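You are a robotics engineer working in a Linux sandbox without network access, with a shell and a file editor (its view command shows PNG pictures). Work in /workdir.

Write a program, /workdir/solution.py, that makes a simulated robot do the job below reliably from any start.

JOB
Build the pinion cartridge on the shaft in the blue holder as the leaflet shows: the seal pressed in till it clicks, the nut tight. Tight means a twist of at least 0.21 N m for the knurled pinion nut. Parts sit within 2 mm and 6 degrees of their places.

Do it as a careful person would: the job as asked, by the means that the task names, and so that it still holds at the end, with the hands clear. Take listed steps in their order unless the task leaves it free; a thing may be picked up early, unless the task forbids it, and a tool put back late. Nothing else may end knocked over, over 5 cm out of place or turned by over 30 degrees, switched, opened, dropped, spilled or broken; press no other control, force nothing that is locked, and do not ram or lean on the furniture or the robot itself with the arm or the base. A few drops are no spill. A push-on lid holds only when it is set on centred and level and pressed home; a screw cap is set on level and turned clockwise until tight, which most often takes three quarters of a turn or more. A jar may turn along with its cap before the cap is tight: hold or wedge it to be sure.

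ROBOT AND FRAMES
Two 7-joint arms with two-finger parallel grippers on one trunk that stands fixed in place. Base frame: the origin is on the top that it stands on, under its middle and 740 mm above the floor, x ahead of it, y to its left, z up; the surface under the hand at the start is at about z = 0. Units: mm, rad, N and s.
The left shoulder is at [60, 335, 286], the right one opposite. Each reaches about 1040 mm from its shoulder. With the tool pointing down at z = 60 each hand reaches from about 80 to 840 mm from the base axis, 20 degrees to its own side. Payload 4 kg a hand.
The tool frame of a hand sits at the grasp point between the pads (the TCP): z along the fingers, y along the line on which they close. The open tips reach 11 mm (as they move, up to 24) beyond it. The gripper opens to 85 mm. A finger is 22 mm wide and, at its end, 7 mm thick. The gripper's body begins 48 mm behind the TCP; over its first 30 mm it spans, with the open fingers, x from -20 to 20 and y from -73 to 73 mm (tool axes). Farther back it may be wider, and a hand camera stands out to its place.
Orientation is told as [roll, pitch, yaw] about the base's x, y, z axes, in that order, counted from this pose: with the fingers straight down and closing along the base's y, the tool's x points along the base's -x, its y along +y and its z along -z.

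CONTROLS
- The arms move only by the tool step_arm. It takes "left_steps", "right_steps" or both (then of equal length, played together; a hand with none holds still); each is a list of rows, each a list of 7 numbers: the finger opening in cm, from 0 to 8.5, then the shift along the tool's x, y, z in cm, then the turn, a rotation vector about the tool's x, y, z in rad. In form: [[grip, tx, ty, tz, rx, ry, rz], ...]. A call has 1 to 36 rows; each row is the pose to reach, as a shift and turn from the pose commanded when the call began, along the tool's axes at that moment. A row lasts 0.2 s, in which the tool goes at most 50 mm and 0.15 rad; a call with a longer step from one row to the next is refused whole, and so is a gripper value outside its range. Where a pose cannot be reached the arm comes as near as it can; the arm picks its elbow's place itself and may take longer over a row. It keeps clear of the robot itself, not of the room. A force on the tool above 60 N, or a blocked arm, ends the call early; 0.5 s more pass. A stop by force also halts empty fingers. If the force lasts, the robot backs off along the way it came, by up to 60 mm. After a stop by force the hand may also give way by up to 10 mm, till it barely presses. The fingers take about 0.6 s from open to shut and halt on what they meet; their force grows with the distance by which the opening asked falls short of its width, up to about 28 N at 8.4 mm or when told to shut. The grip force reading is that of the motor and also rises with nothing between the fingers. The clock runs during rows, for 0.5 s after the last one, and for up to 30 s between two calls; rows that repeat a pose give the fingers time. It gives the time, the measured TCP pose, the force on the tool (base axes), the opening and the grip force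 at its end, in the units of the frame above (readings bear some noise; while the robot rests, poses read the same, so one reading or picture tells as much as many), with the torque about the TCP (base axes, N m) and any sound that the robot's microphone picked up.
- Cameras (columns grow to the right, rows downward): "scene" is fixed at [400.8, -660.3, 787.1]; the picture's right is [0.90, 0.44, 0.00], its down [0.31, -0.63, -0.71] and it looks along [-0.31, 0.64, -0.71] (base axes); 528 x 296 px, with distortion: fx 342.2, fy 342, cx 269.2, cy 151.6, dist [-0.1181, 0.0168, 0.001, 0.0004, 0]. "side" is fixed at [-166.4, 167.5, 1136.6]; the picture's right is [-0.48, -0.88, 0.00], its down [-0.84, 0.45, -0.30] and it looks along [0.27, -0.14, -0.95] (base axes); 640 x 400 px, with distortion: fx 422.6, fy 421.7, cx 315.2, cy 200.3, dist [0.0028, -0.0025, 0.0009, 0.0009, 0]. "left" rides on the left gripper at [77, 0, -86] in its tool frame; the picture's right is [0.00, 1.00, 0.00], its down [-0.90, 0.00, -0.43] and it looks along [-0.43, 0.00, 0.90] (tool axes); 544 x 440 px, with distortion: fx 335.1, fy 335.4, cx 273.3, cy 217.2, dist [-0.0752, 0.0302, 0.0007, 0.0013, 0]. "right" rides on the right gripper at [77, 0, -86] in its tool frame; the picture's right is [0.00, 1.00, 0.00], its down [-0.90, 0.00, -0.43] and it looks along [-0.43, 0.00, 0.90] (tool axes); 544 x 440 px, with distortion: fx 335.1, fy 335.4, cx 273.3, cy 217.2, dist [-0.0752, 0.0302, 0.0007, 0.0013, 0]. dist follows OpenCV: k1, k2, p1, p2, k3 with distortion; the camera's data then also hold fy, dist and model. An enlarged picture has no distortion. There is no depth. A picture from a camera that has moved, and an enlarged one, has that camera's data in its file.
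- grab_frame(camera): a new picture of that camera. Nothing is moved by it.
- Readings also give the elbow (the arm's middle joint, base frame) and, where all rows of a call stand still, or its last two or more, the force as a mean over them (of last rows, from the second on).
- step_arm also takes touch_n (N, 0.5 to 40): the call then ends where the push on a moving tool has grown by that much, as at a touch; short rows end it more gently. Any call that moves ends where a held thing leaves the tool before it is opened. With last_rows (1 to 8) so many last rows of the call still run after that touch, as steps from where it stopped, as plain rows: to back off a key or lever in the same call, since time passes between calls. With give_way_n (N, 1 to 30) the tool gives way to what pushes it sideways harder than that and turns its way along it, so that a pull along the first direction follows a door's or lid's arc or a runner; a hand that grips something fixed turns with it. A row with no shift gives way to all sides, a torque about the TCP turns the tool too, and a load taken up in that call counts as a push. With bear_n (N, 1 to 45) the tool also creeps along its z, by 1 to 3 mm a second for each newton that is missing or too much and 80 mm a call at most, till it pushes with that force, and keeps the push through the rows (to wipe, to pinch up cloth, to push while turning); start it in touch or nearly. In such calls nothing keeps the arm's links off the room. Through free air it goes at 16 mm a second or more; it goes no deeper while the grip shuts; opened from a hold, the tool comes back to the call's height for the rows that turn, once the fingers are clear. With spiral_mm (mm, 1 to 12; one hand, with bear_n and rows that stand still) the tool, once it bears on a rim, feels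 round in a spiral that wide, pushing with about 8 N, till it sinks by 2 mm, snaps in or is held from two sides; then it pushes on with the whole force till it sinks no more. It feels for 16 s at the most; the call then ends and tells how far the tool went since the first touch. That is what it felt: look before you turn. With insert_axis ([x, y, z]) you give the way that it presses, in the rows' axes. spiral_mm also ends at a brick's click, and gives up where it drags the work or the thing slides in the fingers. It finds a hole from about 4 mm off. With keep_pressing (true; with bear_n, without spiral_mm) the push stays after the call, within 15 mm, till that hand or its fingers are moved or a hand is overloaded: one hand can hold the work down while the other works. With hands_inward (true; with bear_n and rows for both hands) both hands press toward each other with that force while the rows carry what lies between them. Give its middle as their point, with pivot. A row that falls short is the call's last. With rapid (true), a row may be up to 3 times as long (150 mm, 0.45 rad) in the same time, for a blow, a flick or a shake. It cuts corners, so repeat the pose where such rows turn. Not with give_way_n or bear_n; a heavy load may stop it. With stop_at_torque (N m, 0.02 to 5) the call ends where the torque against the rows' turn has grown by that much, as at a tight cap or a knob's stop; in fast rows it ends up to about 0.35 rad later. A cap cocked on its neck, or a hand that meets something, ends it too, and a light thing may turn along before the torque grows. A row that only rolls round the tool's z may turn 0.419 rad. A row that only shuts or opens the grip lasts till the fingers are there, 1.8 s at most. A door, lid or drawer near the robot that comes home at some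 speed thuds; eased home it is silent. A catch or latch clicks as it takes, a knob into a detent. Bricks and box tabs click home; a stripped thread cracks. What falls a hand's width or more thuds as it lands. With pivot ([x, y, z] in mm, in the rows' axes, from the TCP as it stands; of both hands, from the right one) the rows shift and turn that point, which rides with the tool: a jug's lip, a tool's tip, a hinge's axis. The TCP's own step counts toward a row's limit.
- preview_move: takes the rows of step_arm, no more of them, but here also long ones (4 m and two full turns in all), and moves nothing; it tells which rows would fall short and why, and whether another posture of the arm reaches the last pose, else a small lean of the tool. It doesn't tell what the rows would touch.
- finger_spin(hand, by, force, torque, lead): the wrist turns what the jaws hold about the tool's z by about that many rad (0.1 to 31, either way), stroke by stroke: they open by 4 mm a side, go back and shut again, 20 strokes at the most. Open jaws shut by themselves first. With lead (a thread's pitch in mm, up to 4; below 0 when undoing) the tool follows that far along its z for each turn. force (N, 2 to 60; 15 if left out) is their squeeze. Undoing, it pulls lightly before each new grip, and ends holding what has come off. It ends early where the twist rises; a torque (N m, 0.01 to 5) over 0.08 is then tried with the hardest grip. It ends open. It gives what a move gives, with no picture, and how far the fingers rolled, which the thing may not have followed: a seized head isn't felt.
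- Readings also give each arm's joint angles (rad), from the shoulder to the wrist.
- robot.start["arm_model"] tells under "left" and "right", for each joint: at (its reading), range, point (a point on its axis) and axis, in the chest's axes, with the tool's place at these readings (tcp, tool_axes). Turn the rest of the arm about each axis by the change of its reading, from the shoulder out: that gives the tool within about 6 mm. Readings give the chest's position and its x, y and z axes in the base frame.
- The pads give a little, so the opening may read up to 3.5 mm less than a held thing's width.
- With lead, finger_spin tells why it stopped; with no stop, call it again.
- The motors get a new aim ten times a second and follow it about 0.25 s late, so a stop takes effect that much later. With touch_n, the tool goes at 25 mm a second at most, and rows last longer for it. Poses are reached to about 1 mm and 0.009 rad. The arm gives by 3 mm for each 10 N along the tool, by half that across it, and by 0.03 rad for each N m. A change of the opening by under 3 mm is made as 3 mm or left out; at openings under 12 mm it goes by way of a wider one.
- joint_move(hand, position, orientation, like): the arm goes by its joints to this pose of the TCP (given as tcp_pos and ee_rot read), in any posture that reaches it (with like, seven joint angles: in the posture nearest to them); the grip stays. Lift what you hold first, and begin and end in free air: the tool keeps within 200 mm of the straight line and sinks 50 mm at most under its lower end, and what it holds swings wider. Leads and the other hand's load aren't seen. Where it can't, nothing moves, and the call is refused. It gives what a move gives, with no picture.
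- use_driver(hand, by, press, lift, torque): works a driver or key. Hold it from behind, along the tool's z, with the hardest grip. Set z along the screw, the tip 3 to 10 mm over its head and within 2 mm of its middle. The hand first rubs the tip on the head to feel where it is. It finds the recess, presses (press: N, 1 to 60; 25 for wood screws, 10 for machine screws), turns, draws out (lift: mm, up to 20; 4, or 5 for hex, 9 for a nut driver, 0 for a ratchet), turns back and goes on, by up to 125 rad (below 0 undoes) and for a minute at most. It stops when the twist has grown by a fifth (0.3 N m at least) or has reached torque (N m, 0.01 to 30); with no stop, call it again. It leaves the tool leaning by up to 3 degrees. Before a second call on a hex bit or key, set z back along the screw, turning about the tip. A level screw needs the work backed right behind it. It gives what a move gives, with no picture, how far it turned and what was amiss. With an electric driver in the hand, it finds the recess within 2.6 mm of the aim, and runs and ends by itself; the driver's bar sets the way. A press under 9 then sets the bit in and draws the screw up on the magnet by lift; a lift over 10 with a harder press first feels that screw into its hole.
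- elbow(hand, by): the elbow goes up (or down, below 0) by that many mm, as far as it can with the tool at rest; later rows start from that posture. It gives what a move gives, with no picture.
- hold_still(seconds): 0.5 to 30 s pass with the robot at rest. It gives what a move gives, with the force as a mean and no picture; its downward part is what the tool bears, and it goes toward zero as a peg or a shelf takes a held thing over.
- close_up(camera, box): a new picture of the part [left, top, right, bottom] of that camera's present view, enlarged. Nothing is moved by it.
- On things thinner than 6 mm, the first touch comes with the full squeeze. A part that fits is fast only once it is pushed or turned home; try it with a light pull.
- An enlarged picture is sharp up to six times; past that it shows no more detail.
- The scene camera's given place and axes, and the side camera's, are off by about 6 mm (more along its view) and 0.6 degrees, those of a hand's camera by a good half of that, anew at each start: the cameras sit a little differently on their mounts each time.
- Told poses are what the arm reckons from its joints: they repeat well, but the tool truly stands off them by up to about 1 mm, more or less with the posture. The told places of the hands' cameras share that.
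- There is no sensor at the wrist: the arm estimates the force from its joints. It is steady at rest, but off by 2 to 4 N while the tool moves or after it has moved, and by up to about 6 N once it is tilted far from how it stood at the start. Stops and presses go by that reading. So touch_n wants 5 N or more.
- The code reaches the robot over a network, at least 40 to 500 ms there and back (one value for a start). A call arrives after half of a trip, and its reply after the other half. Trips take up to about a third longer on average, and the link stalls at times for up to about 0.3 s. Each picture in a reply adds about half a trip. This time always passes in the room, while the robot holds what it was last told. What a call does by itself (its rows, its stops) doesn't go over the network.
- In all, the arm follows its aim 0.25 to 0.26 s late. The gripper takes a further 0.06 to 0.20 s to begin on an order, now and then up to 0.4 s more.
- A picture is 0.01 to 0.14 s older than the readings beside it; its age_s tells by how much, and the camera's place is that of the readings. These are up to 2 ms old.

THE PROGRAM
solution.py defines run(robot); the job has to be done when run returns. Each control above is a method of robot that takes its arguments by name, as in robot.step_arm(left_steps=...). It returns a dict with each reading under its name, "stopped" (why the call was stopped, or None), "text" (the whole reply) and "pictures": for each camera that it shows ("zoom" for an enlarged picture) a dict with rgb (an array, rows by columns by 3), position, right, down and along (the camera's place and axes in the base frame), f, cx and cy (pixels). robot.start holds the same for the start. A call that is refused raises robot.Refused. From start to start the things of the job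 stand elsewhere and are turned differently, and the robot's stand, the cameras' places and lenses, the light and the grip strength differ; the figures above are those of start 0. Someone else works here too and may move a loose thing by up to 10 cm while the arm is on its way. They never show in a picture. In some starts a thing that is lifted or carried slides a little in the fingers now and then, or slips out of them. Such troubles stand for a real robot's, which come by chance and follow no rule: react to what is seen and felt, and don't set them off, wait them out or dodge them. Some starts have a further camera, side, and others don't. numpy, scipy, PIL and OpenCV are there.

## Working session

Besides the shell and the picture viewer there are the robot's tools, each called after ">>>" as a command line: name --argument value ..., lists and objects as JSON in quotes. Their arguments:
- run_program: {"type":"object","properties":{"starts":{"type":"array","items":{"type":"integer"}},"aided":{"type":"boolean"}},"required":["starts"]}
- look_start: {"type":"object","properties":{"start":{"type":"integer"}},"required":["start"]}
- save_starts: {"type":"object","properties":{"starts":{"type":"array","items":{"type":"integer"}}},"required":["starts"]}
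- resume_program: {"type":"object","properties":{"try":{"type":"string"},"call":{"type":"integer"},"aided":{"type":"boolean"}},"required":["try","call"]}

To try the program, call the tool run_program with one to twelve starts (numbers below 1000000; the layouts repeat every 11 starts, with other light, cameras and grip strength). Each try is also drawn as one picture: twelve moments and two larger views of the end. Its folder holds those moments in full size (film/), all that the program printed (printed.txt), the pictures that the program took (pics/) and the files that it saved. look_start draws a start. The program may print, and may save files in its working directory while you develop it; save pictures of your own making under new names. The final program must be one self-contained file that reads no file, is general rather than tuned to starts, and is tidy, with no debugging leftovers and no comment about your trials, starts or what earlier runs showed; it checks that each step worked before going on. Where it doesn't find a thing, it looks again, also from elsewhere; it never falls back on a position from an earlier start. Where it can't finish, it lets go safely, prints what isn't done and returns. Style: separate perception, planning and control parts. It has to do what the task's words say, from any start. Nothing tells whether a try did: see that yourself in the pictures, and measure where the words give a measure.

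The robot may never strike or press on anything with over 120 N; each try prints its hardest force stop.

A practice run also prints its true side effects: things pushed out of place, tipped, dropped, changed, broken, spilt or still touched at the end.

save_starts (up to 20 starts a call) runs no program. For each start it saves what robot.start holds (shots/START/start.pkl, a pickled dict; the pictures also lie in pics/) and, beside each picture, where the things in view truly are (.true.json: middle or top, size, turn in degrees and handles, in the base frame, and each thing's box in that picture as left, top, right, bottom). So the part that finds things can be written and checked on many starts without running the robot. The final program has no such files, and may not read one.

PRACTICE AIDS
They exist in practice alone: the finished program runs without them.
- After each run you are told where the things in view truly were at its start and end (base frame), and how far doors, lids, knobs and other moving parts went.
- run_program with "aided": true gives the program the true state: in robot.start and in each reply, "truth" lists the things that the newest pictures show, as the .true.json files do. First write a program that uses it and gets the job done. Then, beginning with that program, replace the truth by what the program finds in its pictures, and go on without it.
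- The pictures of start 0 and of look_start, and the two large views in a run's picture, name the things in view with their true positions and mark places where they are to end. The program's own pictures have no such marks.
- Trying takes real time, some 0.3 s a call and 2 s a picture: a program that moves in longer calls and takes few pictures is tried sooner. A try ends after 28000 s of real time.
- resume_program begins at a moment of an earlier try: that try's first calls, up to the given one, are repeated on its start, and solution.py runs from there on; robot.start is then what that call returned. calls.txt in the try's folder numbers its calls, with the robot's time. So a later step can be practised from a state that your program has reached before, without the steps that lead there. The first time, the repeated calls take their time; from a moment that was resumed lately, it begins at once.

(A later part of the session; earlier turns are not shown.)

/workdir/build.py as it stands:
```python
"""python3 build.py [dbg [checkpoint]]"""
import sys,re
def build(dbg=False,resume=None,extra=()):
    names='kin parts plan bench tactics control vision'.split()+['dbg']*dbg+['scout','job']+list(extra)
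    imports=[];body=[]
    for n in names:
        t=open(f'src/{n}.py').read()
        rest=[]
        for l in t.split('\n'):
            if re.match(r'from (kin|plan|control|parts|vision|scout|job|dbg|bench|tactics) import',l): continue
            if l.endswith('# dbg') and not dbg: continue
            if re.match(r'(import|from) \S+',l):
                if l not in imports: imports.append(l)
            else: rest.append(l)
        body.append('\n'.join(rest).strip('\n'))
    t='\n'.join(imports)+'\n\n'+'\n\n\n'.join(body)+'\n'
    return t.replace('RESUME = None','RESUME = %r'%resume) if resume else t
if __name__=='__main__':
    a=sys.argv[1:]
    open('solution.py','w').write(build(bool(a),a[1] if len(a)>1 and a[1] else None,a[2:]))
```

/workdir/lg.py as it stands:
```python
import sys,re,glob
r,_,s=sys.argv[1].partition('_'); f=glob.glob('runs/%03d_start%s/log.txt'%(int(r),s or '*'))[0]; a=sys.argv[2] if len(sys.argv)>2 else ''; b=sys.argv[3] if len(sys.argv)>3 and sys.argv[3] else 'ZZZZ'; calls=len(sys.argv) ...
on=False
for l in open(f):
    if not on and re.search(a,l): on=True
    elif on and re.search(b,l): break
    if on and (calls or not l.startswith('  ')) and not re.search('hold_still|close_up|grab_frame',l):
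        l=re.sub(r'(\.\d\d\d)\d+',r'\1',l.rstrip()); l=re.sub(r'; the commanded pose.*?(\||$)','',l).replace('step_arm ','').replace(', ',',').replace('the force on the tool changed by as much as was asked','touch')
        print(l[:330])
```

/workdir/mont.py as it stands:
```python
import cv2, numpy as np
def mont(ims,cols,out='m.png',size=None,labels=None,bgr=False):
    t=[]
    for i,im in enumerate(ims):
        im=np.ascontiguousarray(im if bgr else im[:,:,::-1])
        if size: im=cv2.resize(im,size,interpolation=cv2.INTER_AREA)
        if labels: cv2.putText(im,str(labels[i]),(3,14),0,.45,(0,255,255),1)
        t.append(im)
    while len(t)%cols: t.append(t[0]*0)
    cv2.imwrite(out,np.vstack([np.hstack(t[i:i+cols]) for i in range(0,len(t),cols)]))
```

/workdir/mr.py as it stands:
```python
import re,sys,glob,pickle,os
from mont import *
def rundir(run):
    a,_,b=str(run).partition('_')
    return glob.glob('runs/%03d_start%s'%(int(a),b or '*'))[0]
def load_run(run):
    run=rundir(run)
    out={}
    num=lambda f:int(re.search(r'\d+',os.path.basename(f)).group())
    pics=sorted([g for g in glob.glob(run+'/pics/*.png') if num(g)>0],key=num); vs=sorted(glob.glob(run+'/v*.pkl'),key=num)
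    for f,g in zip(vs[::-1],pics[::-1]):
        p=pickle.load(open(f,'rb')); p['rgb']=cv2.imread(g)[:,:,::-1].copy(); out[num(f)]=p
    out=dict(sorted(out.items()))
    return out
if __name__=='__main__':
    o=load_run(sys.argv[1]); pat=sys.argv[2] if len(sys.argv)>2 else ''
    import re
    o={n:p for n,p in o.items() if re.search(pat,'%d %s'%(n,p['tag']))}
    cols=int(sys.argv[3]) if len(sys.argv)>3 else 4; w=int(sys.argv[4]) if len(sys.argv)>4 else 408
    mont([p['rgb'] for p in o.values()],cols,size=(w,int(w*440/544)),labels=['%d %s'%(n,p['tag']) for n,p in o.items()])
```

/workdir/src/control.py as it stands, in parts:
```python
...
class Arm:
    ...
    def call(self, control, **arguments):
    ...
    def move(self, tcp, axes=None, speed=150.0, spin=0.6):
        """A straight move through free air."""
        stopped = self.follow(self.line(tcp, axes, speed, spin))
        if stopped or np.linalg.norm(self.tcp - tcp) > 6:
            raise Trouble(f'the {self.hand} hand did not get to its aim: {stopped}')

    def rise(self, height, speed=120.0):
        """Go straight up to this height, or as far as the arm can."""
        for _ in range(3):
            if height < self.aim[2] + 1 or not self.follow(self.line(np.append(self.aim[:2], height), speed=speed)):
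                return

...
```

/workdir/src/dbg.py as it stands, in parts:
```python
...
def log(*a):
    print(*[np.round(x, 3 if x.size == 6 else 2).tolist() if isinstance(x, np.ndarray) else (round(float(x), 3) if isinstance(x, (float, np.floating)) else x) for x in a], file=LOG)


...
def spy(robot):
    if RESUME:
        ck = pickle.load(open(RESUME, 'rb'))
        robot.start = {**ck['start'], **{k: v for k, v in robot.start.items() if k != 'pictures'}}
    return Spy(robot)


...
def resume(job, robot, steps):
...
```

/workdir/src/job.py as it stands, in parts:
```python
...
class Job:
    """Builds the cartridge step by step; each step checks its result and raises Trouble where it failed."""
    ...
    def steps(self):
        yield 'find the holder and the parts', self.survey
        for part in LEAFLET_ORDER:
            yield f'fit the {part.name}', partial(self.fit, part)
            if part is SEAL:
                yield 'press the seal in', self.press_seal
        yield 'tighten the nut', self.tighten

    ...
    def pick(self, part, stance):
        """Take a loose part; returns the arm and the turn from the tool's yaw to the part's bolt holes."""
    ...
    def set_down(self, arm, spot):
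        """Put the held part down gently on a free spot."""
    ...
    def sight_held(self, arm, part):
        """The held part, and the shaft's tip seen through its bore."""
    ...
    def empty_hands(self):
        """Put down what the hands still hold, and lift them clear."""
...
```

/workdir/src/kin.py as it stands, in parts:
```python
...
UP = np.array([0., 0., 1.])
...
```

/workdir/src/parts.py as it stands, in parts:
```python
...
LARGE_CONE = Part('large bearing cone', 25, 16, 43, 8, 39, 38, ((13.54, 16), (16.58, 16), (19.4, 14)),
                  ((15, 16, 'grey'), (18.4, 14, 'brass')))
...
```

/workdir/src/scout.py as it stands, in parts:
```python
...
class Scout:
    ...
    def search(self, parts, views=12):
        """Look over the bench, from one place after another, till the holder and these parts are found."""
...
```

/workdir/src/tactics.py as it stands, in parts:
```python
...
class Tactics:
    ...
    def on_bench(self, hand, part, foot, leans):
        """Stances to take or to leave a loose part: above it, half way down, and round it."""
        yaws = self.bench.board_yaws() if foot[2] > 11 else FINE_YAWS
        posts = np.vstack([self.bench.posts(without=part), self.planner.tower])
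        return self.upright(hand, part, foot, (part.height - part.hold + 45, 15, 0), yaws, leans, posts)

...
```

```bash
cd /workdir && python3 lg.py 29 '' '' c | grep -vE '^(recog|survey)' | cut -c1-170 | grep -E 'TABLE|===|WIDTH|held|TROU|truth|w (4|3|2)' | head -90; python3 mr.py 28_111 '^(64|67|71|83|102) ' 5 320
```

```text
   71 left  t 85.1 [301.2,49.8,33.0] [0.002,0.531,-0.346] F [-2.2,-2.4,-1.2] w 48.8 0.0
   72 left  t 86.5 [300.4,49.6,25.8] [0.002,0.529,-0.346] F [-1.4,-1.2,-0.3] w 48.8 0.1
TABLE 3 2.113 [-1.4,-1.2,-0.3] 48.8
   73 left  t 87.8 [300.4,49.5,25.1] [0.002,0.529,-0.346] F [-0.2,-1.5,-1.2] w 48.8 0.0
TABLE 2 1.413 [-0.2,-1.5,-1.2] 48.8
   74 left  t 89.2 [300.4,49.4,24.1] [0.002,0.529,-0.346] F [0.1,-1.8,-1.7] w 48.8 0.1
TABLE 1 0.413 [0.1,-1.8,-1.7] 48.8
   75 left  t 90.6 [300.6,49.3,23.8] [0.0,0.529,-0.347] F [0.2,-2.0,0.9] w 48.8 0.3
TABLE 0 0.113 [0.2,-2.0,0.9] 48.8
   76 left  t 92.0 [300.7,49.3,23.7] [0.0,0.531,-0.347] F [-0.3,-1.4,4.2] w 49.2 0.5
TABLE -1 0.013 [-0.3,-1.4,4.2] 49.2
   77 left  t 93.3 [300.6,49.2,23.7] [0.0,0.531,-0.347] F [-0.7,-1.2,6.6] w 49.2 0.6
TABLE -2 0.013 [-0.7,-1.2,6.6] 49.2
   78 left  t 94.7 [300.6,49.1,23.7] [0.002,0.531,-0.347] F [-0.9,-0.7,9.0] w 49.2 1.2
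TABLE -3 0.013 [-0.9,-0.7,9.0] 49.2
TABLE -4 -0.187 [-2.0,0.3,18.1] 50.0
   80 left  t 97.5 [300.6,49.7,92.4] [0.002,0.527,-0.346] F [-1.6,-0.9,-2.5] w 48.8 0.0
=== TRY 50 0.0 0.6
    truth 84 [[250.0,-22.0,8.0],69.0,0,[0.0,16.0]]
    truth 88 [[250.0,-22.0,8.0],69.0,0,[0.0,16.0]]
   89 left  t 106.8 [254.0,-24.2,28.2] [-0.003,0.518,-0.349] F [-0.3,-1.1,10.7] w 42.4 31.5
TROUBLE the fingers closed to 42 mm,which is not its width
=== TRY 50 1.0 0.6
    truth 95 [[249.0,-23.0,8.0],69.0,0,[0.0,16.0]]
    truth 96 [[249.0,-23.0,8.0],69.0,0,[0.0,16.0]]
    truth 100 [[249.0,-23.0,8.0],69.0,0,[0.0,16.0]]
    truth 104 [[249.0,-23.0,8.0],69.0,0,[0.0,16.0]]
   105 left  t 125.2 [253.6,-24.6,28.4] [-0.002,0.522,-0.353] F [-0.1,-1.4,5.9] w 42.4 28.6
TROUBLE the fingers closed to 42 mm,which is not its width
=== TRY 50 -1.0 0.6
    truth 111 [[248.0,-23.0,8.0],69.0,0,[0.0,16.0]]
    truth 112 [[248.0,-23.0,8.0],69.0,0,[0.0,16.0]]
    truth 116 [[294.0,-110.0,8.0],67.0,0,[0.0,16.0]]
TROUBLE it is no longer where it was
=== TRY 43 6 0.1
    truth 121 [[294.0,-110.0,8.0],67.0,0,[0.0,16.0]]
    truth 122 [[294.0,-110.0,8.0],67.0,0,[0.0,16.0]]
    truth 126 [[294.0,-110.0,8.0],67.0,0,[0.0,16.0]]
    truth 130 [[294.0,-110.0,8.0],67.0,0,[0.0,16.0]]
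   131 left  t 155.7 [296.4,-110.0,30.4] [0.004,0.522,0.175] F [-0.9,-1.3,-1.0] w 42.0 30.7
   132 left  t 156.7 [296.8,-110.1,45.1] [0.004,0.52,0.175] F [-1.4,-0.7,-2.6] w 42.0 31.2
   133 left  t 157.7 [295.6,-111.2,86.2] [0.004,0.52,0.175] F [-2.0,-2.0,-2.3] w 25.2 0.0 stopped in row 2 (left hand): the held thing left the tool
TROUBLE the large bearing cone slipped out of the fingers
=== TRY 39 12 0.1
    truth 139 [[293.0,-113.0,8.0],68.0,0,[0.0,16.0]]
    truth 140 [[293.0,-113.0,8.0],68.0,0,[0.0,16.0]]
    truth 144 [[293.0,-113.0,8.0],68.0,0,[0.0,16.0]]
    truth 148 [[293.0,-113.0,8.0],68.0,0,[0.0,16.0]]
   149 left  t 176.1 [297.1,-114.3,42.2] [-0.004,0.52,0.173] F [0.3,-0.2,6.7] w 21.2 0.0
TROUBLE the fingers closed to 21 mm,which is not its width
   150 left  t 178.0 [295.9,-112.9,189.6] [0.0,0.52,0.175] F [0.3,-0.1,-2.7] w 21.2 0.1
```

View /workdir/m.png

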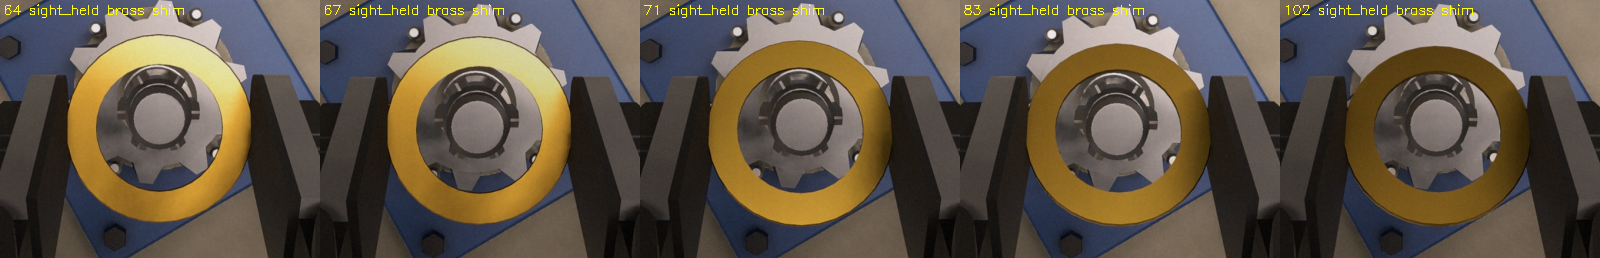

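```bash
cd /workdir && for s in 113 114 115; do echo == $s; python3 lg.py 28_$s | grep -E '^(down|inspect|TROU|take|RELAY|spin|spun|press|calibrated)' | cut -c1-150 | sed 's/ tip \[.*\] / /'; done; cat > src/exp8.py <<'E'
def holds(*a):
    return True


def run(robot):
    robot = spy(robot)
    job = Job(robot)
    resume(job, robot, list(job.steps()))
    bench, part = job.bench, LARGE_CONE
    arm = job.arms['left']
    arm.rise(195)
    for k, (lean, width, hold, bite) in enumerate(((0, 50, 0.0, 0.1), (0, 44, 4, 0.1), (0, 41, 9, 0.1), (0, 50, -1.0, 0.1), (8, 50, 0.3, 0.6), (8, 44, 5, 1.5), (16, 44, 6, 3), (0, 44, 4, 0.1), (16, 44, 6, 3))):
        for key, v in dict(width=width, hold=hold, bite=bite).items():
            object.__setattr__(part, key, v)
        log('=== TRY', lean, width, hold, bite)
        for again in range(2):
          try:
            job.scout.search([part])
            foot = bench.places[part]
            job.planner.whim = 0.5
            st = min(job.tactics.on_bench('left', part, foot, [np.radians(lean)]), key=job.planner.effort)
            job.pick(part, st)
            log('WIDTH', arm.width)
            job.sight_held(arm, part)
            for _ in range(2):
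                arm.move(arm.aim + 50 * UP, speed=249)
                arm.move(arm.aim - 50 * UP, speed=249)
            arm.call('hold_still', seconds=3)
            job.sight_held(arm, part)
            log('WIDTH', arm.width)
            job.set_down(arm, bench.last_places[part])
            break
          except Trouble as e:
            log('TROUBLE', e)
            job.empty_hands()
            if isinstance(e, Dropped):
                break
E
python3 build.py dbg /workdir/runs/028_start112/ck_2.pk exp8
```

```text
== 113
calibrated left 6 [-1.394,1.968,2.725,-0.006,0.0,0.001] [169.38,29.49,132.01] 6
down 45.259 wanted 45.5 [-1.1,-0.5,0.0]
inspect brass shim [0.32,-0.44,-0.42] [0.0,0.11] 0.536 [0.310,0.759] 30.75 0.339
TROUBLE fit the large bearing cone it is no longer where it was
down 38.986 wanted 37 [-1.1,-0.9,0.4]
inspect large bearing cone [0.07,-0.23,0.61] [-0.25,0.08] 0.675 [0.529,0.740,0.759] 30.25 0.505
down 42.465 wanted 40 [-1.1,-0.8,0.9]
inspect large bearing cup [0.2,0.07,0.19] [0.17,0.02] 0.873 [0.910,0.839] 30.25 0.5
down 55.118 wanted 53 [-0.8,0.3,1.5]
inspect spacer sleeve [0.01,-0.3,0.3] [0.07,-0.24] 0.794 [0.720,0.860] 30.25 0.503
down 44.22 wanted 42 [0.1,-0.6,-2.3]
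inspect bearing cage [-0.25,-0.33,0.07] [0.04,-0.05] 0.957 [0.990,0.920] 30.25 0.526
calibrated right 6 [-3.396,1.644,5.806,-0.001,-0.004,-0.001] [169.85,30.16,132.01] 6
down 101.256 wanted 101.0 [3.5,0.8,2.2]
inspect small bearing cup [-0.72,-0.94,0.86] [0.03,0.02] 0.998 [1.0,1.0] 29.75 0.511
down 97.794 wanted 98.0 [2.6,0.3,0.6]
inspect small bearing cone [0.4,-0.25,1.21] [-0.41,-0.29] 0.825 [0.649,1.0] 29.75 0.508
down 109.988 wanted 110.0 [0.1,-0.9,0.4]
inspect oil slinger [0.16,-0.14,-0.21] [-0.13,-0.15] 0.731 [0.469,0.990] 30.25 0.409
take failed no clear way for the right arm
TROUBLE fit the oil seal no arm can get there
take failed no clear way for the right arm
TROUBLE fit the oil seal no arm can get there
down 102.552 wanted 100.5 [1.8,0.3,6.4]
inspect oil seal [-0.28,-0.19,-0.15] [-0.17,0.39] 0.986 [0.990,0.980] 29.75 0.408
pressed 24 103.874 snap
down 94.108 wanted 93.5 [3.0,0.5,2.4]
inspect drive flange [0.14,0.3,0.36] [0.52,-0.62] 0.834 [0.689,0.980] 29.75 0.544
down 125.54 wanted 125.5 [2.3,0.1,1.3]
inspect washer [-0.03,0.18,0.98] [0.15,0.47] 0.994 [1.0,0.990] 37.25 0.017
down 130.284 wanted 127.5 [2.4,-2.0,4.0]
inspect nut [0.0,0.07,0.2] [-0.04,-0.03] 0.977 [0.990,0.959] 28.25 0.017
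spin right 2.88 0.0 0.0 [1.27,0.37,0.0,1.98,-0.0,0.79,-1.53]
spun 6.999 False 6.999 [-35.0,[128.0,144.0],90.0]
spun 6.999 False 13.998 [-74.0,[126.0,142.0],90.0]
spun 6.999 False 20.997 [-115.0,[124.0,140.0],90.0]
spun 6.999 False 27.996 [-158.0,[123.0,139.0],90.0]
spun 5.219 True 33.215 [-137.0,[121.0,137.0],83.0]
spun 0.314 True 33.715 [-142.0,[121.0,137.0],85.0]
inspect nut [-0.04,0.01,0.2] [0.01,0.04] 0.995 [1.0,0.990] 27.75 0.009
== 114
calibrated left 6 [1.309,2.962,4.123,-0.0,0.005,0.001] [180.17,-329.75,132.01] 6
down 45.328 wanted 45.5 [1.1,-0.6,-0.4]
inspect brass shim [-0.15,0.22,2.56] [-0.06,0.15] 0.561 [0.379,0.740] 29.75 0.339
down 73.715 wanted 37 [1.2,0.4,0.2]
TROUBLE fit the large bearing cone the large bearing cone slipped out of the fingers
inspect large bearing cone [-0.02,-0.54,0.69] [-0.02,0.11] 0.7 [0.589,0.75,0.759] 29.25 0.287
down 43.078 wanted 40 [1.9,0.8,2.7]
inspect large bearing cup [-0.28,-0.49,1.02] [0.09,-0.06] 0.886 [0.829,0.939] 29.75 0.401
down 56.118 wanted 53 [0.1,1.8,2.7]
inspect spacer sleeve [-0.01,-0.47,1.43] [0.06,0.0] 0.746 [0.689,0.800] 29.75 0.387
down 45.065 wanted 42 [1.2,-0.5,-3.8]
inspect bearing cage [-0.4,-0.01,0.87] [0.08,0.04] 0.992 [1.0,0.990] 29.75 0.447
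down 101.143 wanted 101.0 [1.5,-0.9,-1.2]
inspect small bearing cup [-0.24,0.06,1.09] [0.04,-0.0] 0.998 [1.0,1.0] 29.75 0.387
down 97.877 wanted 98.0 [1.4,-0.7,-1.7]
inspect small bearing cone [-0.36,-0.04,1.52] [-0.11,0.4] 0.845 [0.689,1.0] 29.75 0.561
down 109.576 wanted 110.0 [0.8,0.7,-0.8]
inspect oil slinger [-0.05,-0.24,1.23] [-0.29,0.2] 0.794 [0.589,1.0] 29.75 0.452
calibrated right 6 [-1.804,-1.531,-0.68,-0.002,0.004,0.001] [179.89,-330.46,132.0] 6
down 100.865 wanted 100.5 [-1.7,0.8,1.2]
inspect oil seal [-0.67,0.07,-0.59] [-0.13,0.09] 0.99 [0.990,0.990] 29.25 0.539
take failed joint_move was refused: it found no way there; nothing moved
pressed 24 105.474 snap
down 94.427 wanted 93.5 [2.1,0.3,-2.0]
inspect drive flange [0.19,0.0,0.57] [0.41,-0.46] 0.761 [0.589,0.930] 29.75 0.682
down 124.856 wanted 125.5 [1.0,-0.4,-1.6]
inspect washer [-0.23,-0.33,0.03] [0.02,-0.05] 0.886 [0.829,0.939] 41.75 0.017
down 129.94 wanted 127.5 [-0.5,2.4,1.6]
inspect nut [-0.01,-0.02,-0.09] [-0.0,0.07] 0.984 [1.0,0.970] 45.75 0.028
spin left 2.618 0.0 2.341 [1.39,1.03,-0.0,0.69,0.0,1.42,-0.87]
spun 3.979 False 3.979 [14.0,[128.0,144.0],-91.0]
spun 2.95 False 6.929 [-115.0,[128.0,144.0],-91.0]
spun 5.114 False 12.043 [-32.0,[127.0,143.0],-91.0]
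spun 2.583 False 14.626 [-179.0,[126.0,142.0],-91.0]
spun 1.1 False 15.726 [121.0,[126.0,142.0],-91.0]
spun 6.999 False 22.725 [92.0,[124.0,140.0],-91.0]
spun 6.283 False 29.008 [91.0,[123.0,139.0],-91.0]
spun 5.253 False 34.261 [153.0,[122.0,138.0],-98.0]
spun 1.326 True 35.587 [86.0,[121.0,137.0],-96.0]
spun 0.192 True 36.087 [81.0,[121.0,137.0],-96.0]
inspect nut [0.06,0.09,1.66] [0.72,-0.55] 0.925 [0.990,0.860] 30.75 0.024
== 115
calibrated left 6 [-1.282,-1.627,-1.614,-0.001,-0.003,0.004] [120.31,30.33,132.0] 6
down 45.239 wanted 45.5 [-1.2,0.6,0.3]
inspect brass shim [0.19,-0.62,-0.76] [-0.17,-0.03] 0.559 [0.289,0.829] 30.25 0.501
down 38.95 wanted 37 [0.7,0.3,1.4]
inspect large bearing cone [0.04,-0.41,0.47] [-0.29,0.15] 0.7 [0.5,0.790,0.810] 30.25 0.525
down 41.995 wanted 40 [-0.9,0.8,-0.3]
inspect large bearing cup [0.36,-0.19,-0.51] [-0.03,-0.08] 0.927 [0.970,0.879] 30.25 0.525
down 54.553 wanted 53 [-0.3,1.1,1.1]
inspect spacer sleeve [0.21,-0.45,-1.25] [-0.04,0.11] 0.828 [0.730,0.930] 30.25 0.536
down 43.702 wanted 42 [-1.4,3.2,-0.1]
inspect bearing cage [0.17,0.03,-0.41] [0.01,0.09] 0.938 [0.990,0.889] 30.25 0.56
down 100.702 wanted 101.0 [-0.8,0.0,0.1]
inspect small bearing cup [-1.27,-0.01,17.97] [-0.13,-0.03] 0.781 [0.980,0.579] 30.25 0.428
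pressed 8 96.962
TROUBLE fit the small bearing cup it sat too high and was nudged down
inspect small bearing cup [-0.52,0.44,0.37] [-0.07,-0.04] 0.796 [0.610,0.990] 30.75 0.093
calibrated right 6 [0.589,-0.414,-4.13,-0.006,0.0,-0.004] [120.48,29.9,131.99] 6
down 98.04 wanted 98.0 [1.1,-0.4,-3.1]
inspect small bearing cone [-0.57,0.06,1.76] [-0.17,0.86] 0.706 [0.649,0.769] 30.25 0.571
down 110.013 wanted 110.0 [-0.6,1.1,1.1]
inspect oil slinger [0.02,-0.18,-0.81] [-0.12,0.18] 0.745 [0.5,0.990] 30.75 0.304
down 100.063 wanted 100.5 [1.9,-2.1,-1.8]
inspect oil seal [-0.75,0.76,-1.2] [0.26,0.01] 0.975 [0.980,0.970] 30.25 0.457
pressed 24 103.974 snap
down 94.005 wanted 93.5 [1.6,-1.2,-3.2]
inspect drive flange [0.1,0.17,-0.22] [-0.02,-0.34] 0.799 [0.629,0.970] 30.25 0.668
down 125.643 wanted 125.5 [0.7,-1.0,-1.4]
inspect washer [0.06,0.4,-0.33] [0.03,0.08] 0.98 [1.0,0.959] 28.75 0.04
down 129.484 wanted 127.5 [1.7,-0.7,-2.8]
inspect nut [0.09,-0.06,-0.62] [0.16,0.06] 0.937 [0.990,0.879] 22.25 0.023
spin right 0.0 0.0 0.0 [1.4,0.35,0.0,2.01,-0.0,0.78,1.74]
spun 6.999 False 6.999 [34.0,[128.0,144.0],90.0]
spun 6.999 False 13.998 [-7.0,[126.0,142.0],90.0]
spun 6.999 False 20.997 [-48.0,[124.0,140.0],90.0]
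spun 6.999 False 27.996 [-89.0,[123.0,139.0],90.0]
spun 4.869 True 32.865 [-59.0,[121.0,137.0],81.0]
spun 0.035 True 33.365 [-69.0,[121.0,137.0],85.0]
inspect nut [0.29,-0.03,-1.38] [0.02,-0.13] 0.878 [0.980,0.779] 14.25 0.015
```

>>> resume_program --try "runs/028_start112" --call 68 --aided true

```text
start 112: the program ran to its end; ended at 334 s after 205 calls; force stops 0; side effects: pc cone big on the floor; picture: runs/030_start112/film.png
truly, at the start (base frame, mm): brass depth shim middle [223.0, -292.0, 16.0], turned 81.0 degrees; large bearing cone middle [250.0, -22.0, 8.0], turned 69.0 degrees; large bearing cup middle [138.0, -144.0, 7.0], turned 74.0 degrees; black spacer sleeve middle [52.0, -219.0, 11.0], turned 116.0 degrees; red bearing cage middle [-5.0, -131.0, 30.0], turned 99.0 degrees; small bearing cup middle [113.0, 74.0, 6.0], turned 93.0 degrees; small bearing cone middle [163.0, 234.0, 8.0], turned 112.0 degrees; black oil slinger middle [233.0, -230.0, 16.0], turned 81.0 degrees; splined drive flange middle [-16.0, 129.0, 13.0], turned 100.0 degrees; pinion washer middle [241.0, -173.0, 17.0], turned 81.0 degrees; green oil seal middle [222.0, 143.0, 6.0], turned 98.0 degrees; knurled pinion nut middle [315.0, 121.0, 8.0], turned 66.0 degrees
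truly, at the end (base frame, mm): brass depth shim middle [120.0, -20.0, 39.0], turned 42.0 degrees; large bearing cone middle [203.0, 94.0, -732.0], turned 95.0 degrees; large bearing cup middle [138.0, -144.0, 7.0], turned 74.0 degrees; black spacer sleeve middle [52.0, -219.0, 11.0], turned 116.0 degrees; red bearing cage middle [-5.0, -131.0, 30.0], turned 99.0 degrees; small bearing cup middle [113.0, 74.0, 6.0], turned 93.0 degrees; small bearing cone middle [163.0, 234.0, 8.0], turned 112.0 degrees; black oil slinger middle [233.0, -230.0, 16.0], turned 81.0 degrees; splined drive flange middle [-16.0, 129.0, 13.0], turned 100.0 degrees; pinion washer middle [241.0, -173.0, 17.0], turned 81.0 degrees; green oil seal middle [222.0, 143.0, 6.0], turned 98.0 degrees; knurled pinion nut middle [315.0, 121.0, 8.0], turned 66.0 degrees; pinion shaft middle [120.0, -20.0, 70.0], turned 90.0 degrees; shim board middle [233.0, -230.0, 8.0], turned 81.0 degrees
```

```bash
cd /workdir && python3 lg.py 30 '' '' c | grep -vE '^(recog|survey|loose|pick)' | cut -c1-170 | grep -E '===|WIDTH|held|TROU|truth| w [0-9.]+ [1-3][0-9]|heard' | sed 's/ tip \[.*//' | uniq | head -110
```

```text
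=== TRY 0 50 0.0 0.1
    truth 72 [[250.0,-22.0,8.0],69.0,0,[0.0,16.0]]
    truth 76 [[250.0,-22.0,8.0],69.0,0,[0.0,16.0]]
   77 left  t 91.4 [250.6,-22.6,21.4] [0.0,0.002,0.349] F [-0.5,1.9,1.5] w 49.6 31.0
   78 left  t 92.3 [250.3,-21.9,36.3] [-0.002,0.002,0.349] F [-0.8,-0.3,-3.1] w 49.6 31.0
   79 left  t 93.3 [244.9,-20.0,81.6] [-0.002,0.002,0.349] F [-0.7,-0.8,-2.7] w 49.6 30.6
WIDTH 49.6
    truth 81 [[244.0,-20.0,69.0],69.0,0,[61.0,77.0]]
held [-0.62,0.32,0.77] [-0.26,-0.25] 0.941
   82 left  t 95.7 [245.3,-20.2,132.4] [-0.003,0.002,0.349] F [-1.3,-0.1,1.3] w 32.0 0.0 heard: thud | stopped in row 2 (left hand): the held thing left the tool
TROUBLE the large bearing cone slipped out of the fingers
=== TRY 0 44 4 0.1
    truth 93 [[246.0,-20.0,8.0],75.0,0,[0.0,16.0]]
    truth 97 [[246.0,-20.0,8.0],75.0,0,[0.0,16.0]]
   98 left  t 115.8 [246.0,-20.3,25.9] [-0.002,0.002,0.349] F [-2.6,-0.5,2.3] w 42.8 30.6
   99 left  t 116.7 [246.0,-20.6,40.6] [-0.002,0.002,0.349] F [-2.4,0.6,-1.2] w 42.8 30.7
   100 left  t 117.7 [250.4,-21.8,83.4] [-0.002,0.002,0.349] F [-2.0,-0.8,-1.0] w 42.8 30.8
WIDTH 42.8
    truth 102 [[250.0,-22.0,65.0],75.0,0,[57.0,73.0]]
held [-0.16,0.06,0.41] [-0.08,-0.24] 0.951
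   103 left  t 120.1 [250.1,-21.5,133.4] [-0.002,0.002,0.349] F [-1.3,-0.8,-1.8] w 42.8 31.0
   104 left  t 121.0 [250.0,-21.9,82.4] [0.0,0.002,0.349] F [-0.7,0.5,-0.8] w 40.4 30.4
   105 left  t 122.0 [250.0,-22.4,133.6] [-0.002,0.002,0.349] F [-0.7,-1.4,-0.6] w 40.4 30.9
   106 left  t 123.0 [250.5,-21.9,82.8] [-0.002,0.002,0.349] F [-0.8,0.2,-0.3] w 40.4 30.9
    truth 109 [[250.0,-22.0,60.0],76.0,1,[51.0,69.0]]
held [-3.07,-1.22,-1.2] [-0.6,-1.73] 0.624
WIDTH 40.4
   110 joint_move left  t 131.2 [246.0,-20.2,83.3] [0.002,0.0,-0.524] F [1.4,-0.4,-1.8] w 40.4 31.1
   111 left  t 132.2 [245.8,-19.9,46.1] [0.002,-0.002,-0.524] F [-2.4,-1.1,-0.3] w 40.4 31.0
   112 left {'touch_n': 6.0} t 134.5 [246.1,-20.7,31.8] [0.002,-0.002,-0.524] F [-3.2,-0.1,1.2] w 40.0 31.2 stopped in row 9 (left hand): touch
=== TRY 0 41 9 0.1
    truth 118 [[246.0,-20.0,8.0],26.0,0,[0.0,16.0]]
    truth 122 [[246.0,-20.0,8.0],26.0,0,[0.0,16.0]]
   123 left  t 145.7 [246.8,-20.9,31.7] [0.002,-0.002,-0.345] F [-0.3,1.4,0.3] w 40.8 30.8
   124 left  t 146.6 [246.1,-20.4,46.1] [0.002,0.0,-0.345] F [-1.6,-0.4,-0.3] w 40.8 30.8
   125 left  t 147.6 [246.3,-20.1,83.5] [0.002,-0.002,-0.345] F [-1.2,0.0,-2.3] w 40.8 30.6
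WIDTH 40.8
    truth 127 [[245.0,-20.0,59.0],26.0,0,[51.0,67.0]]
held [-0.65,0.29,-0.11] [-0.19,-0.17] 0.94
   128 left  t 149.9 [246.5,-20.0,133.0] [0.002,-0.002,-0.344] F [-0.2,0.2,1.3] w 22.8 0.1 stopped in row 2 (left hand): the held thing left the tool
TROUBLE the large bearing cone slipped out of the fingers
=== TRY 0 50 -1.0 0.1
    truth 139 [[248.0,-12.0,8.0],37.0,0,[0.0,16.0]]
    truth 143 [[248.0,-12.0,8.0],37.0,0,[0.0,16.0]]
   144 left  t 170.8 [248.7,-13.0,21.2] [0.0,-0.004,-0.696] F [-0.1,-0.4,4.3] w 49.2 30.9
   145 left  t 171.8 [248.1,-12.1,34.9] [0.002,-0.004,-0.696] F [-0.4,0.2,-1.2] w 49.2 30.6
   146 left  t 172.7 [246.9,-20.3,81.9] [0.002,-0.002,-0.696] F [-0.4,-0.4,0.1] w 49.2 30.8
WIDTH 49.2
    truth 148 [[246.0,-20.0,69.0],37.0,0,[61.0,77.0]]
held [-0.39,0.49,-0.08] [-0.07,0.09] 0.908
   149 left  t 175.0 [246.7,-20.2,132.0] [0.0,-0.004,-0.696] F [0.1,-1.3,-1.4] w 49.2 30.5
   150 left  t 176.0 [246.4,-20.6,82.0] [0.002,-0.004,-0.696] F [-1.8,0.6,0.0] w 49.2 30.6
   151 left  t 176.9 [246.2,-20.2,132.3] [0.0,-0.004,-0.696] F [-1.0,0.2,-1.2] w 49.2 30.6
   152 left  t 177.9 [246.9,-20.5,81.6] [0.002,-0.002,-0.696] F [-0.4,0.5,-1.1] w 49.2 30.3
    truth 155 [[246.0,-20.0,69.0],37.0,0,[61.0,77.0]]
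held [-0.49,0.43,-0.33] [-0.02,0.03] 0.916
WIDTH 49.2
   156 joint_move left  t 185.0 [248.4,-12.8,81.7] [0.001,-0.002,-0.347] F [-3.3,1.3,-0.9] w 49.2 30.7
   157 left  t 185.9 [249.0,-12.4,39.4] [0.002,-0.002,-0.349] F [-1.6,0.5,0.8] w 49.2 31.0
   158 left {'touch_n': 6.0} t 188.7 [249.1,-12.7,21.3] [0.0,-0.002,-0.349] F [-0.1,-0.1,2.1] w 49.2 30.5 stopped in row 9 (left hand): touch
=== TRY 8 50 0.3 0.6
    truth 163 [[248.0,-13.0,8.0],57.0,0,[0.0,16.0]]
    truth 167 [[248.0,-13.0,8.0],57.0,0,[0.0,16.0]]
   168 left  t 199.3 [245.8,-11.5,22.6] [0.002,0.136,-0.351] F [-1.0,-0.6,0.8] w 49.2 30.7
   169 left  t 200.3 [245.3,-12.0,37.4] [0.002,0.136,-0.351] F [-1.3,0.0,-0.6] w 49.2 30.8
   170 left  t 201.6 [245.5,-10.6,83.2] [0.002,0.136,-0.351] F [0.9,-0.1,0.1] w 31.6 0.0 stopped in row 2 (left hand): the held thing left the tool
TROUBLE the large bearing cone slipped out of the fingers
=== TRY 8 44 5 1.5
    truth 181 [[277.0,81.0,8.0],61.0,0,[0.0,16.0]]
TROUBLE it is no longer where it was
    truth 186 [[277.0,81.0,8.0],61.0,0,[0.0,16.0]]
    truth 187 [[277.0,81.0,8.0],61.0,0,[0.0,16.0]]
    truth 191 [[277.0,81.0,8.0],61.0,0,[0.0,16.0]]
    truth 195 [[277.0,81.0,8.0],61.0,0,[0.0,16.0]]
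   196 left  t 237.5 [278.6,84.1,26.8] [-0.002,0.143,1.043] F [-1.0,0.3,0.3] w 43.2 31.0
   197 left  t 238.4 [278.7,84.1,41.6] [-0.002,0.143,1.043] F [-1.0,0.3,-2.2] w 43.2 30.9
   198 left  t 239.4 [279.5,83.1,82.7] [-0.002,0.143,1.043] F [-0.9,0.0,-2.0] w 43.2 30.5
WIDTH 43.2
    truth 200 [[278.0,80.0,64.0],61.0,0,[56.0,72.0]]
held [-0.16,-0.1,1.03] [0.21,-0.24] 0.799
   201 left  t 241.8 [279.4,82.5,133.4] [-0.002,0.143,1.043] F [-0.9,-0.3,-0.7] w 43.2 30.8
   202 left  t 242.8 [278.8,83.3,82.9] [-0.002,0.143,1.043] F [0.2,0.1,-0.5] w 43.2 30.8
   203 left  t 243.9 [279.3,83.5,133.0] [-0.002,0.143,1.043] F [-1.1,-0.3,0.6] w 43.2 30.7
   204 left  t 244.8 [279.2,83.1,82.8] [-0.002,0.143,1.043] F [-0.9,-0.3,0.3] w 43.2 30.8
    truth 207 [[277.0,80.0,64.0],61.0,0,[56.0,72.0]]
held [-0.09,-0.15,0.75] [0.17,-0.21] 0.814
WIDTH 43.2
   208 joint_move left  t 250.7 [278.3,84.4,82.0] [-0.002,0.143,1.043] F [-0.3,-0.6,-0.3] w 43.2 30.4
   209 left  t 251.7 [277.8,84.3,46.4] [-0.002,0.143,1.043] F [-1.5,0.3,0.1] w 43.2 30.6
   210 left {'touch_n': 6.0} t 254.1 [278.6,83.9,26.8] [-0.002,0.143,1.043] F [-0.5,0.1,2.5] w 43.2 31.0
=== TRY 16 44 6 3
    truth 215 [[277.0,81.0,8.0],61.0,0,[0.0,16.0]]
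    truth 219 [[277.0,81.0,8.0],61.0,0,[0.0,16.0]]
   220 left  t 266.6 [282.5,84.2,27.2] [0.0,0.276,0.523] F [-0.4,-1.3,-0.8] w 42.0 30.7
   221 left  t 267.6 [282.0,84.6,42.6] [0.0,0.274,0.524] F [-0.1,0.8,-3.3] w 42.0 31.1
   222 left  t 268.6 [282.4,85.4,82.5] [0.002,0.276,0.526] F [0.1,0.1,-2.7] w 42.0 31.1
WIDTH 42.0
    truth 224 [[277.0,82.0,63.0],61.0,0,[55.0,71.0]]
held [-0.35,-0.19,-0.11] [0.11,-0.35] 0.882
   225 left  t 270.9 [281.5,84.6,132.4] [0.0,0.274,0.523] F [-0.2,-1.6,-1.4] w 42.0 31.1
   226 left  t 271.8 [282.6,84.7,81.2] [0.001,0.276,0.525] F [-1.1,0.3,-1.0] w 42.0 31.4
   227 left  t 272.8 [281.6,84.9,132.5] [0.0,0.274,0.524] F [-0.4,-1.1,-1.6] w 42.0 30.5
   228 left  t 273.8 [282.4,84.5,81.4] [0.002,0.276,0.526] F [-0.9,-1.1,-0.3] w 42.0 30.6
    truth 231 [[276.0,81.0,63.0],61.0,0,[55.0,71.0]]
held [-0.24,-0.1,0.68] [0.01,-0.47] 0.874
WIDTH 42.0
   232 joint_move left  t 280.0 [282.0,85.1,82.0] [0.002,0.279,0.698] F [-0.5,0.4,0.0] w 42.0 30.6
   233 left  t 281.0 [281.2,84.8,47.3] [0.002,0.279,0.696] F [-1.1,0.0,-1.5] w 42.0 30.6
   234 left {'touch_n': 6.0} t 283.8 [281.8,85.2,26.9] [0.002,0.279,0.696] F [-2.2,-0.7,1.0] w 42.0 31.3 stopped in row 9 (left hand): touch
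=== TRY 0 44 4 0.1
```

```bash
cd /workdir && ls && wc -l src/*.py && cat build.py && python3 lg.py 30 | tail -60
```

```text
base.py
build.py
fake.py
fake2.py
lathe.py
ld.py
lg.py
lg.sh
m.png
m1.png
mont.py
mr.py
old
pics
runs
shots
solution.py
src
start0
t1.py
t10.py
t11.py
t12.py
t13.py
t14.py
t15.py
t16.py
t17.py
t2.py
t3.py
t4.py
t5.py
t6.py
t7.py
t8.py
t9.py
vt.py
  112 src/bench.py
  148 src/control.py
  100 src/dbg.py
  112 src/exp1.py
   56 src/exp2.py
   42 src/exp3.py
   47 src/exp4.py
    8 src/exp5.py
   18 src/exp6.py
    7 src/exp7.py
   37 src/exp8.py
  285 src/job.py
  106 src/kin.py
   42 src/parts.py
  229 src/plan.py
  153 src/scout.py
  121 src/tactics.py
  269 src/vision.py
 1892 total
"""python3 build.py [dbg [checkpoint]]"""
import sys,re
def build(dbg=False,resume=None,extra=()):
    names='kin parts plan bench tactics control vision'.split()+['dbg']*dbg+['scout','job']+list(extra)
    imports=[];body=[]
    for n in names:
        t=open(f'src/{n}.py').read()
        rest=[]
        for l in t.split('\n'):
            if re.match(r'from (kin|plan|control|parts|vision|scout|job|dbg|bench|tactics) import',l): continue
            if l.endswith('# dbg') and not dbg: continue
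            if re.match(r'(import|from) \S+',l):
                if l not in imports: imports.append(l)
            else: rest.append(l)
        body.append('\n'.join(rest).strip('\n'))
    t='\n'.join(imports)+'\n\n'+'\n\n\n'.join(body)+'\n'
    return t.replace('RESUME = None','RESUME = %r'%resume) if resume else t
if __name__=='__main__':
    a=sys.argv[1:]
    open('solution.py','w').write(build(bool(a),a[1] if len(a)>1 and a[1] else None,a[2:]))
WIDTH 42.8
held [-0.16,0.06,0.41] [-0.08,-0.24] 0.951 tip [119.63,-23.13,132.0] 0.0
held [-3.07,-1.22,-1.2] [-0.6,-1.73] 0.624 tip [119.63,-23.13,132.0] 0.0
WIDTH 40.4
=== TRY 0 41 9 0.1
pick left -0.349 0.0 3.145 [1.08,0.53,-0.0,1.99,0.0,0.62,2.41]
loose [246.17,-20.59,0.8] 0.974 [0.990,0.980,0.949]
loose [246.27,-20.22,0.86] 0.968 [0.990,0.970,0.939]
WIDTH 40.8
held [-0.65,0.29,-0.11] [-0.19,-0.17] 0.94 tip [119.63,-23.13,132.0] 0.0
TROUBLE the large bearing cone slipped out of the fingers
=== TRY 0 50 -1.0 0.1
pick left -0.698 0.0 3.162 [1.08,0.54,-0.0,1.99,0.0,0.62,2.76]
loose [248.33,-12.41,0.71] 0.941 [0.990,0.920,0.920]
loose [248.35,-12.37,1.08] 0.914 [0.980,0.930,0.829]
WIDTH 49.2
held [-0.39,0.49,-0.08] [-0.07,0.09] 0.908 tip [119.63,-23.13,132.0] 0.0
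held [-0.49,0.43,-0.33] [-0.02,0.03] 0.916 tip [119.63,-23.13,132.0] 0.0
WIDTH 49.2
=== TRY 8 50 0.3 0.6
pick left -0.349 0.14 2.345 [1.0,0.58,0.0,1.91,-0.12,0.77,2.58]
loose [248.82,-12.75,0.76] 0.976 [0.990,0.980,0.959]
loose [248.85,-12.59,1.0] 0.936 [0.990,0.970,0.850]
TROUBLE the large bearing cone slipped out of the fingers
=== TRY 8 44 5 1.5
pick left -0.524 0.14 2.482 [1.01,0.59,0.0,1.87,-0.09,0.8,2.72]
loose [239.5,-21.14,-0.17] 0.017 [0.019,0.019,0.019]
TROUBLE it is no longer where it was
survey left [205.61,-14.64,397.88] None
recognise [277.66,79.93,0.0] large bearing cone 0.974 [1.0,0.990,0.949] -0.613
recognise [277.66,79.93,0.0] large bearing cup 0.441 [0.219,0.680] -1.347
recognise [277.66,79.93,0.0] spacer sleeve 0.634 [0.280,0.990] 0.012
recognise [277.66,79.93,0.0] small bearing cone 0.468 [0.670,0.289] 1.474
pick left 1.047 0.14 2.423 [0.71,0.43,-0.0,2.24,-0.31,0.47,1.66]
loose [277.21,81.34,0.96] 0.908 [0.949,0.930,0.839]
loose [276.91,81.29,1.0] 0.841 [0.810,0.889,0.819]
WIDTH 43.2
held [-0.16,-0.1,1.03] [0.21,-0.24] 0.799 tip [119.63,-23.13,132.0] 0.0
held [-0.09,-0.15,0.75] [0.17,-0.21] 0.814 tip [119.63,-23.13,132.0] 0.0
WIDTH 43.2
=== TRY 16 44 6 3
pick left 0.524 0.279 1.545 [0.6,0.51,0.0,2.12,-0.41,0.68,2.36]
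loose [277.05,81.01,0.58] 0.956 [0.990,0.980,0.889]
loose [276.9,81.26,1.01] 0.906 [0.959,0.899,0.860]
WIDTH 42.0
held [-0.35,-0.19,-0.11] [0.11,-0.35] 0.882 tip [119.63,-23.13,132.0] 0.0
held [-0.24,-0.1,0.68] [0.01,-0.47] 0.874 tip [119.63,-23.13,132.0] 0.0
WIDTH 42.0
=== TRY 0 44 4 0.1
pick left 0.349 0.0 3.293 [0.85,0.44,-0.0,2.2,0.0,0.51,1.94]
loose [277.15,81.07,0.62] 0.977 [0.990,0.980,0.949]
loose [276.74,81.0,0.84] 0.979 [0.990,0.980,0.970]
TROUBLE the large bearing cone slipped out of the fingers
=== TRY 16 44 6 3
pick left 1.047 0.279 1.68 [0.57,0.45,0.0,2.26,-0.62,0.5,2.08]
loose [278.1,81.51,0.62] 0.94 [0.970,0.970,0.870]
loose [277.77,81.72,0.88] 0.901 [0.870,0.959,0.879]
WIDTH 40.4
held [-0.32,-1.43,-2.94] [-0.06,-0.75] 0.882 tip [119.63,-23.13,132.0] 0.0
TROUBLE the large bearing cone slipped out of the fingers
```

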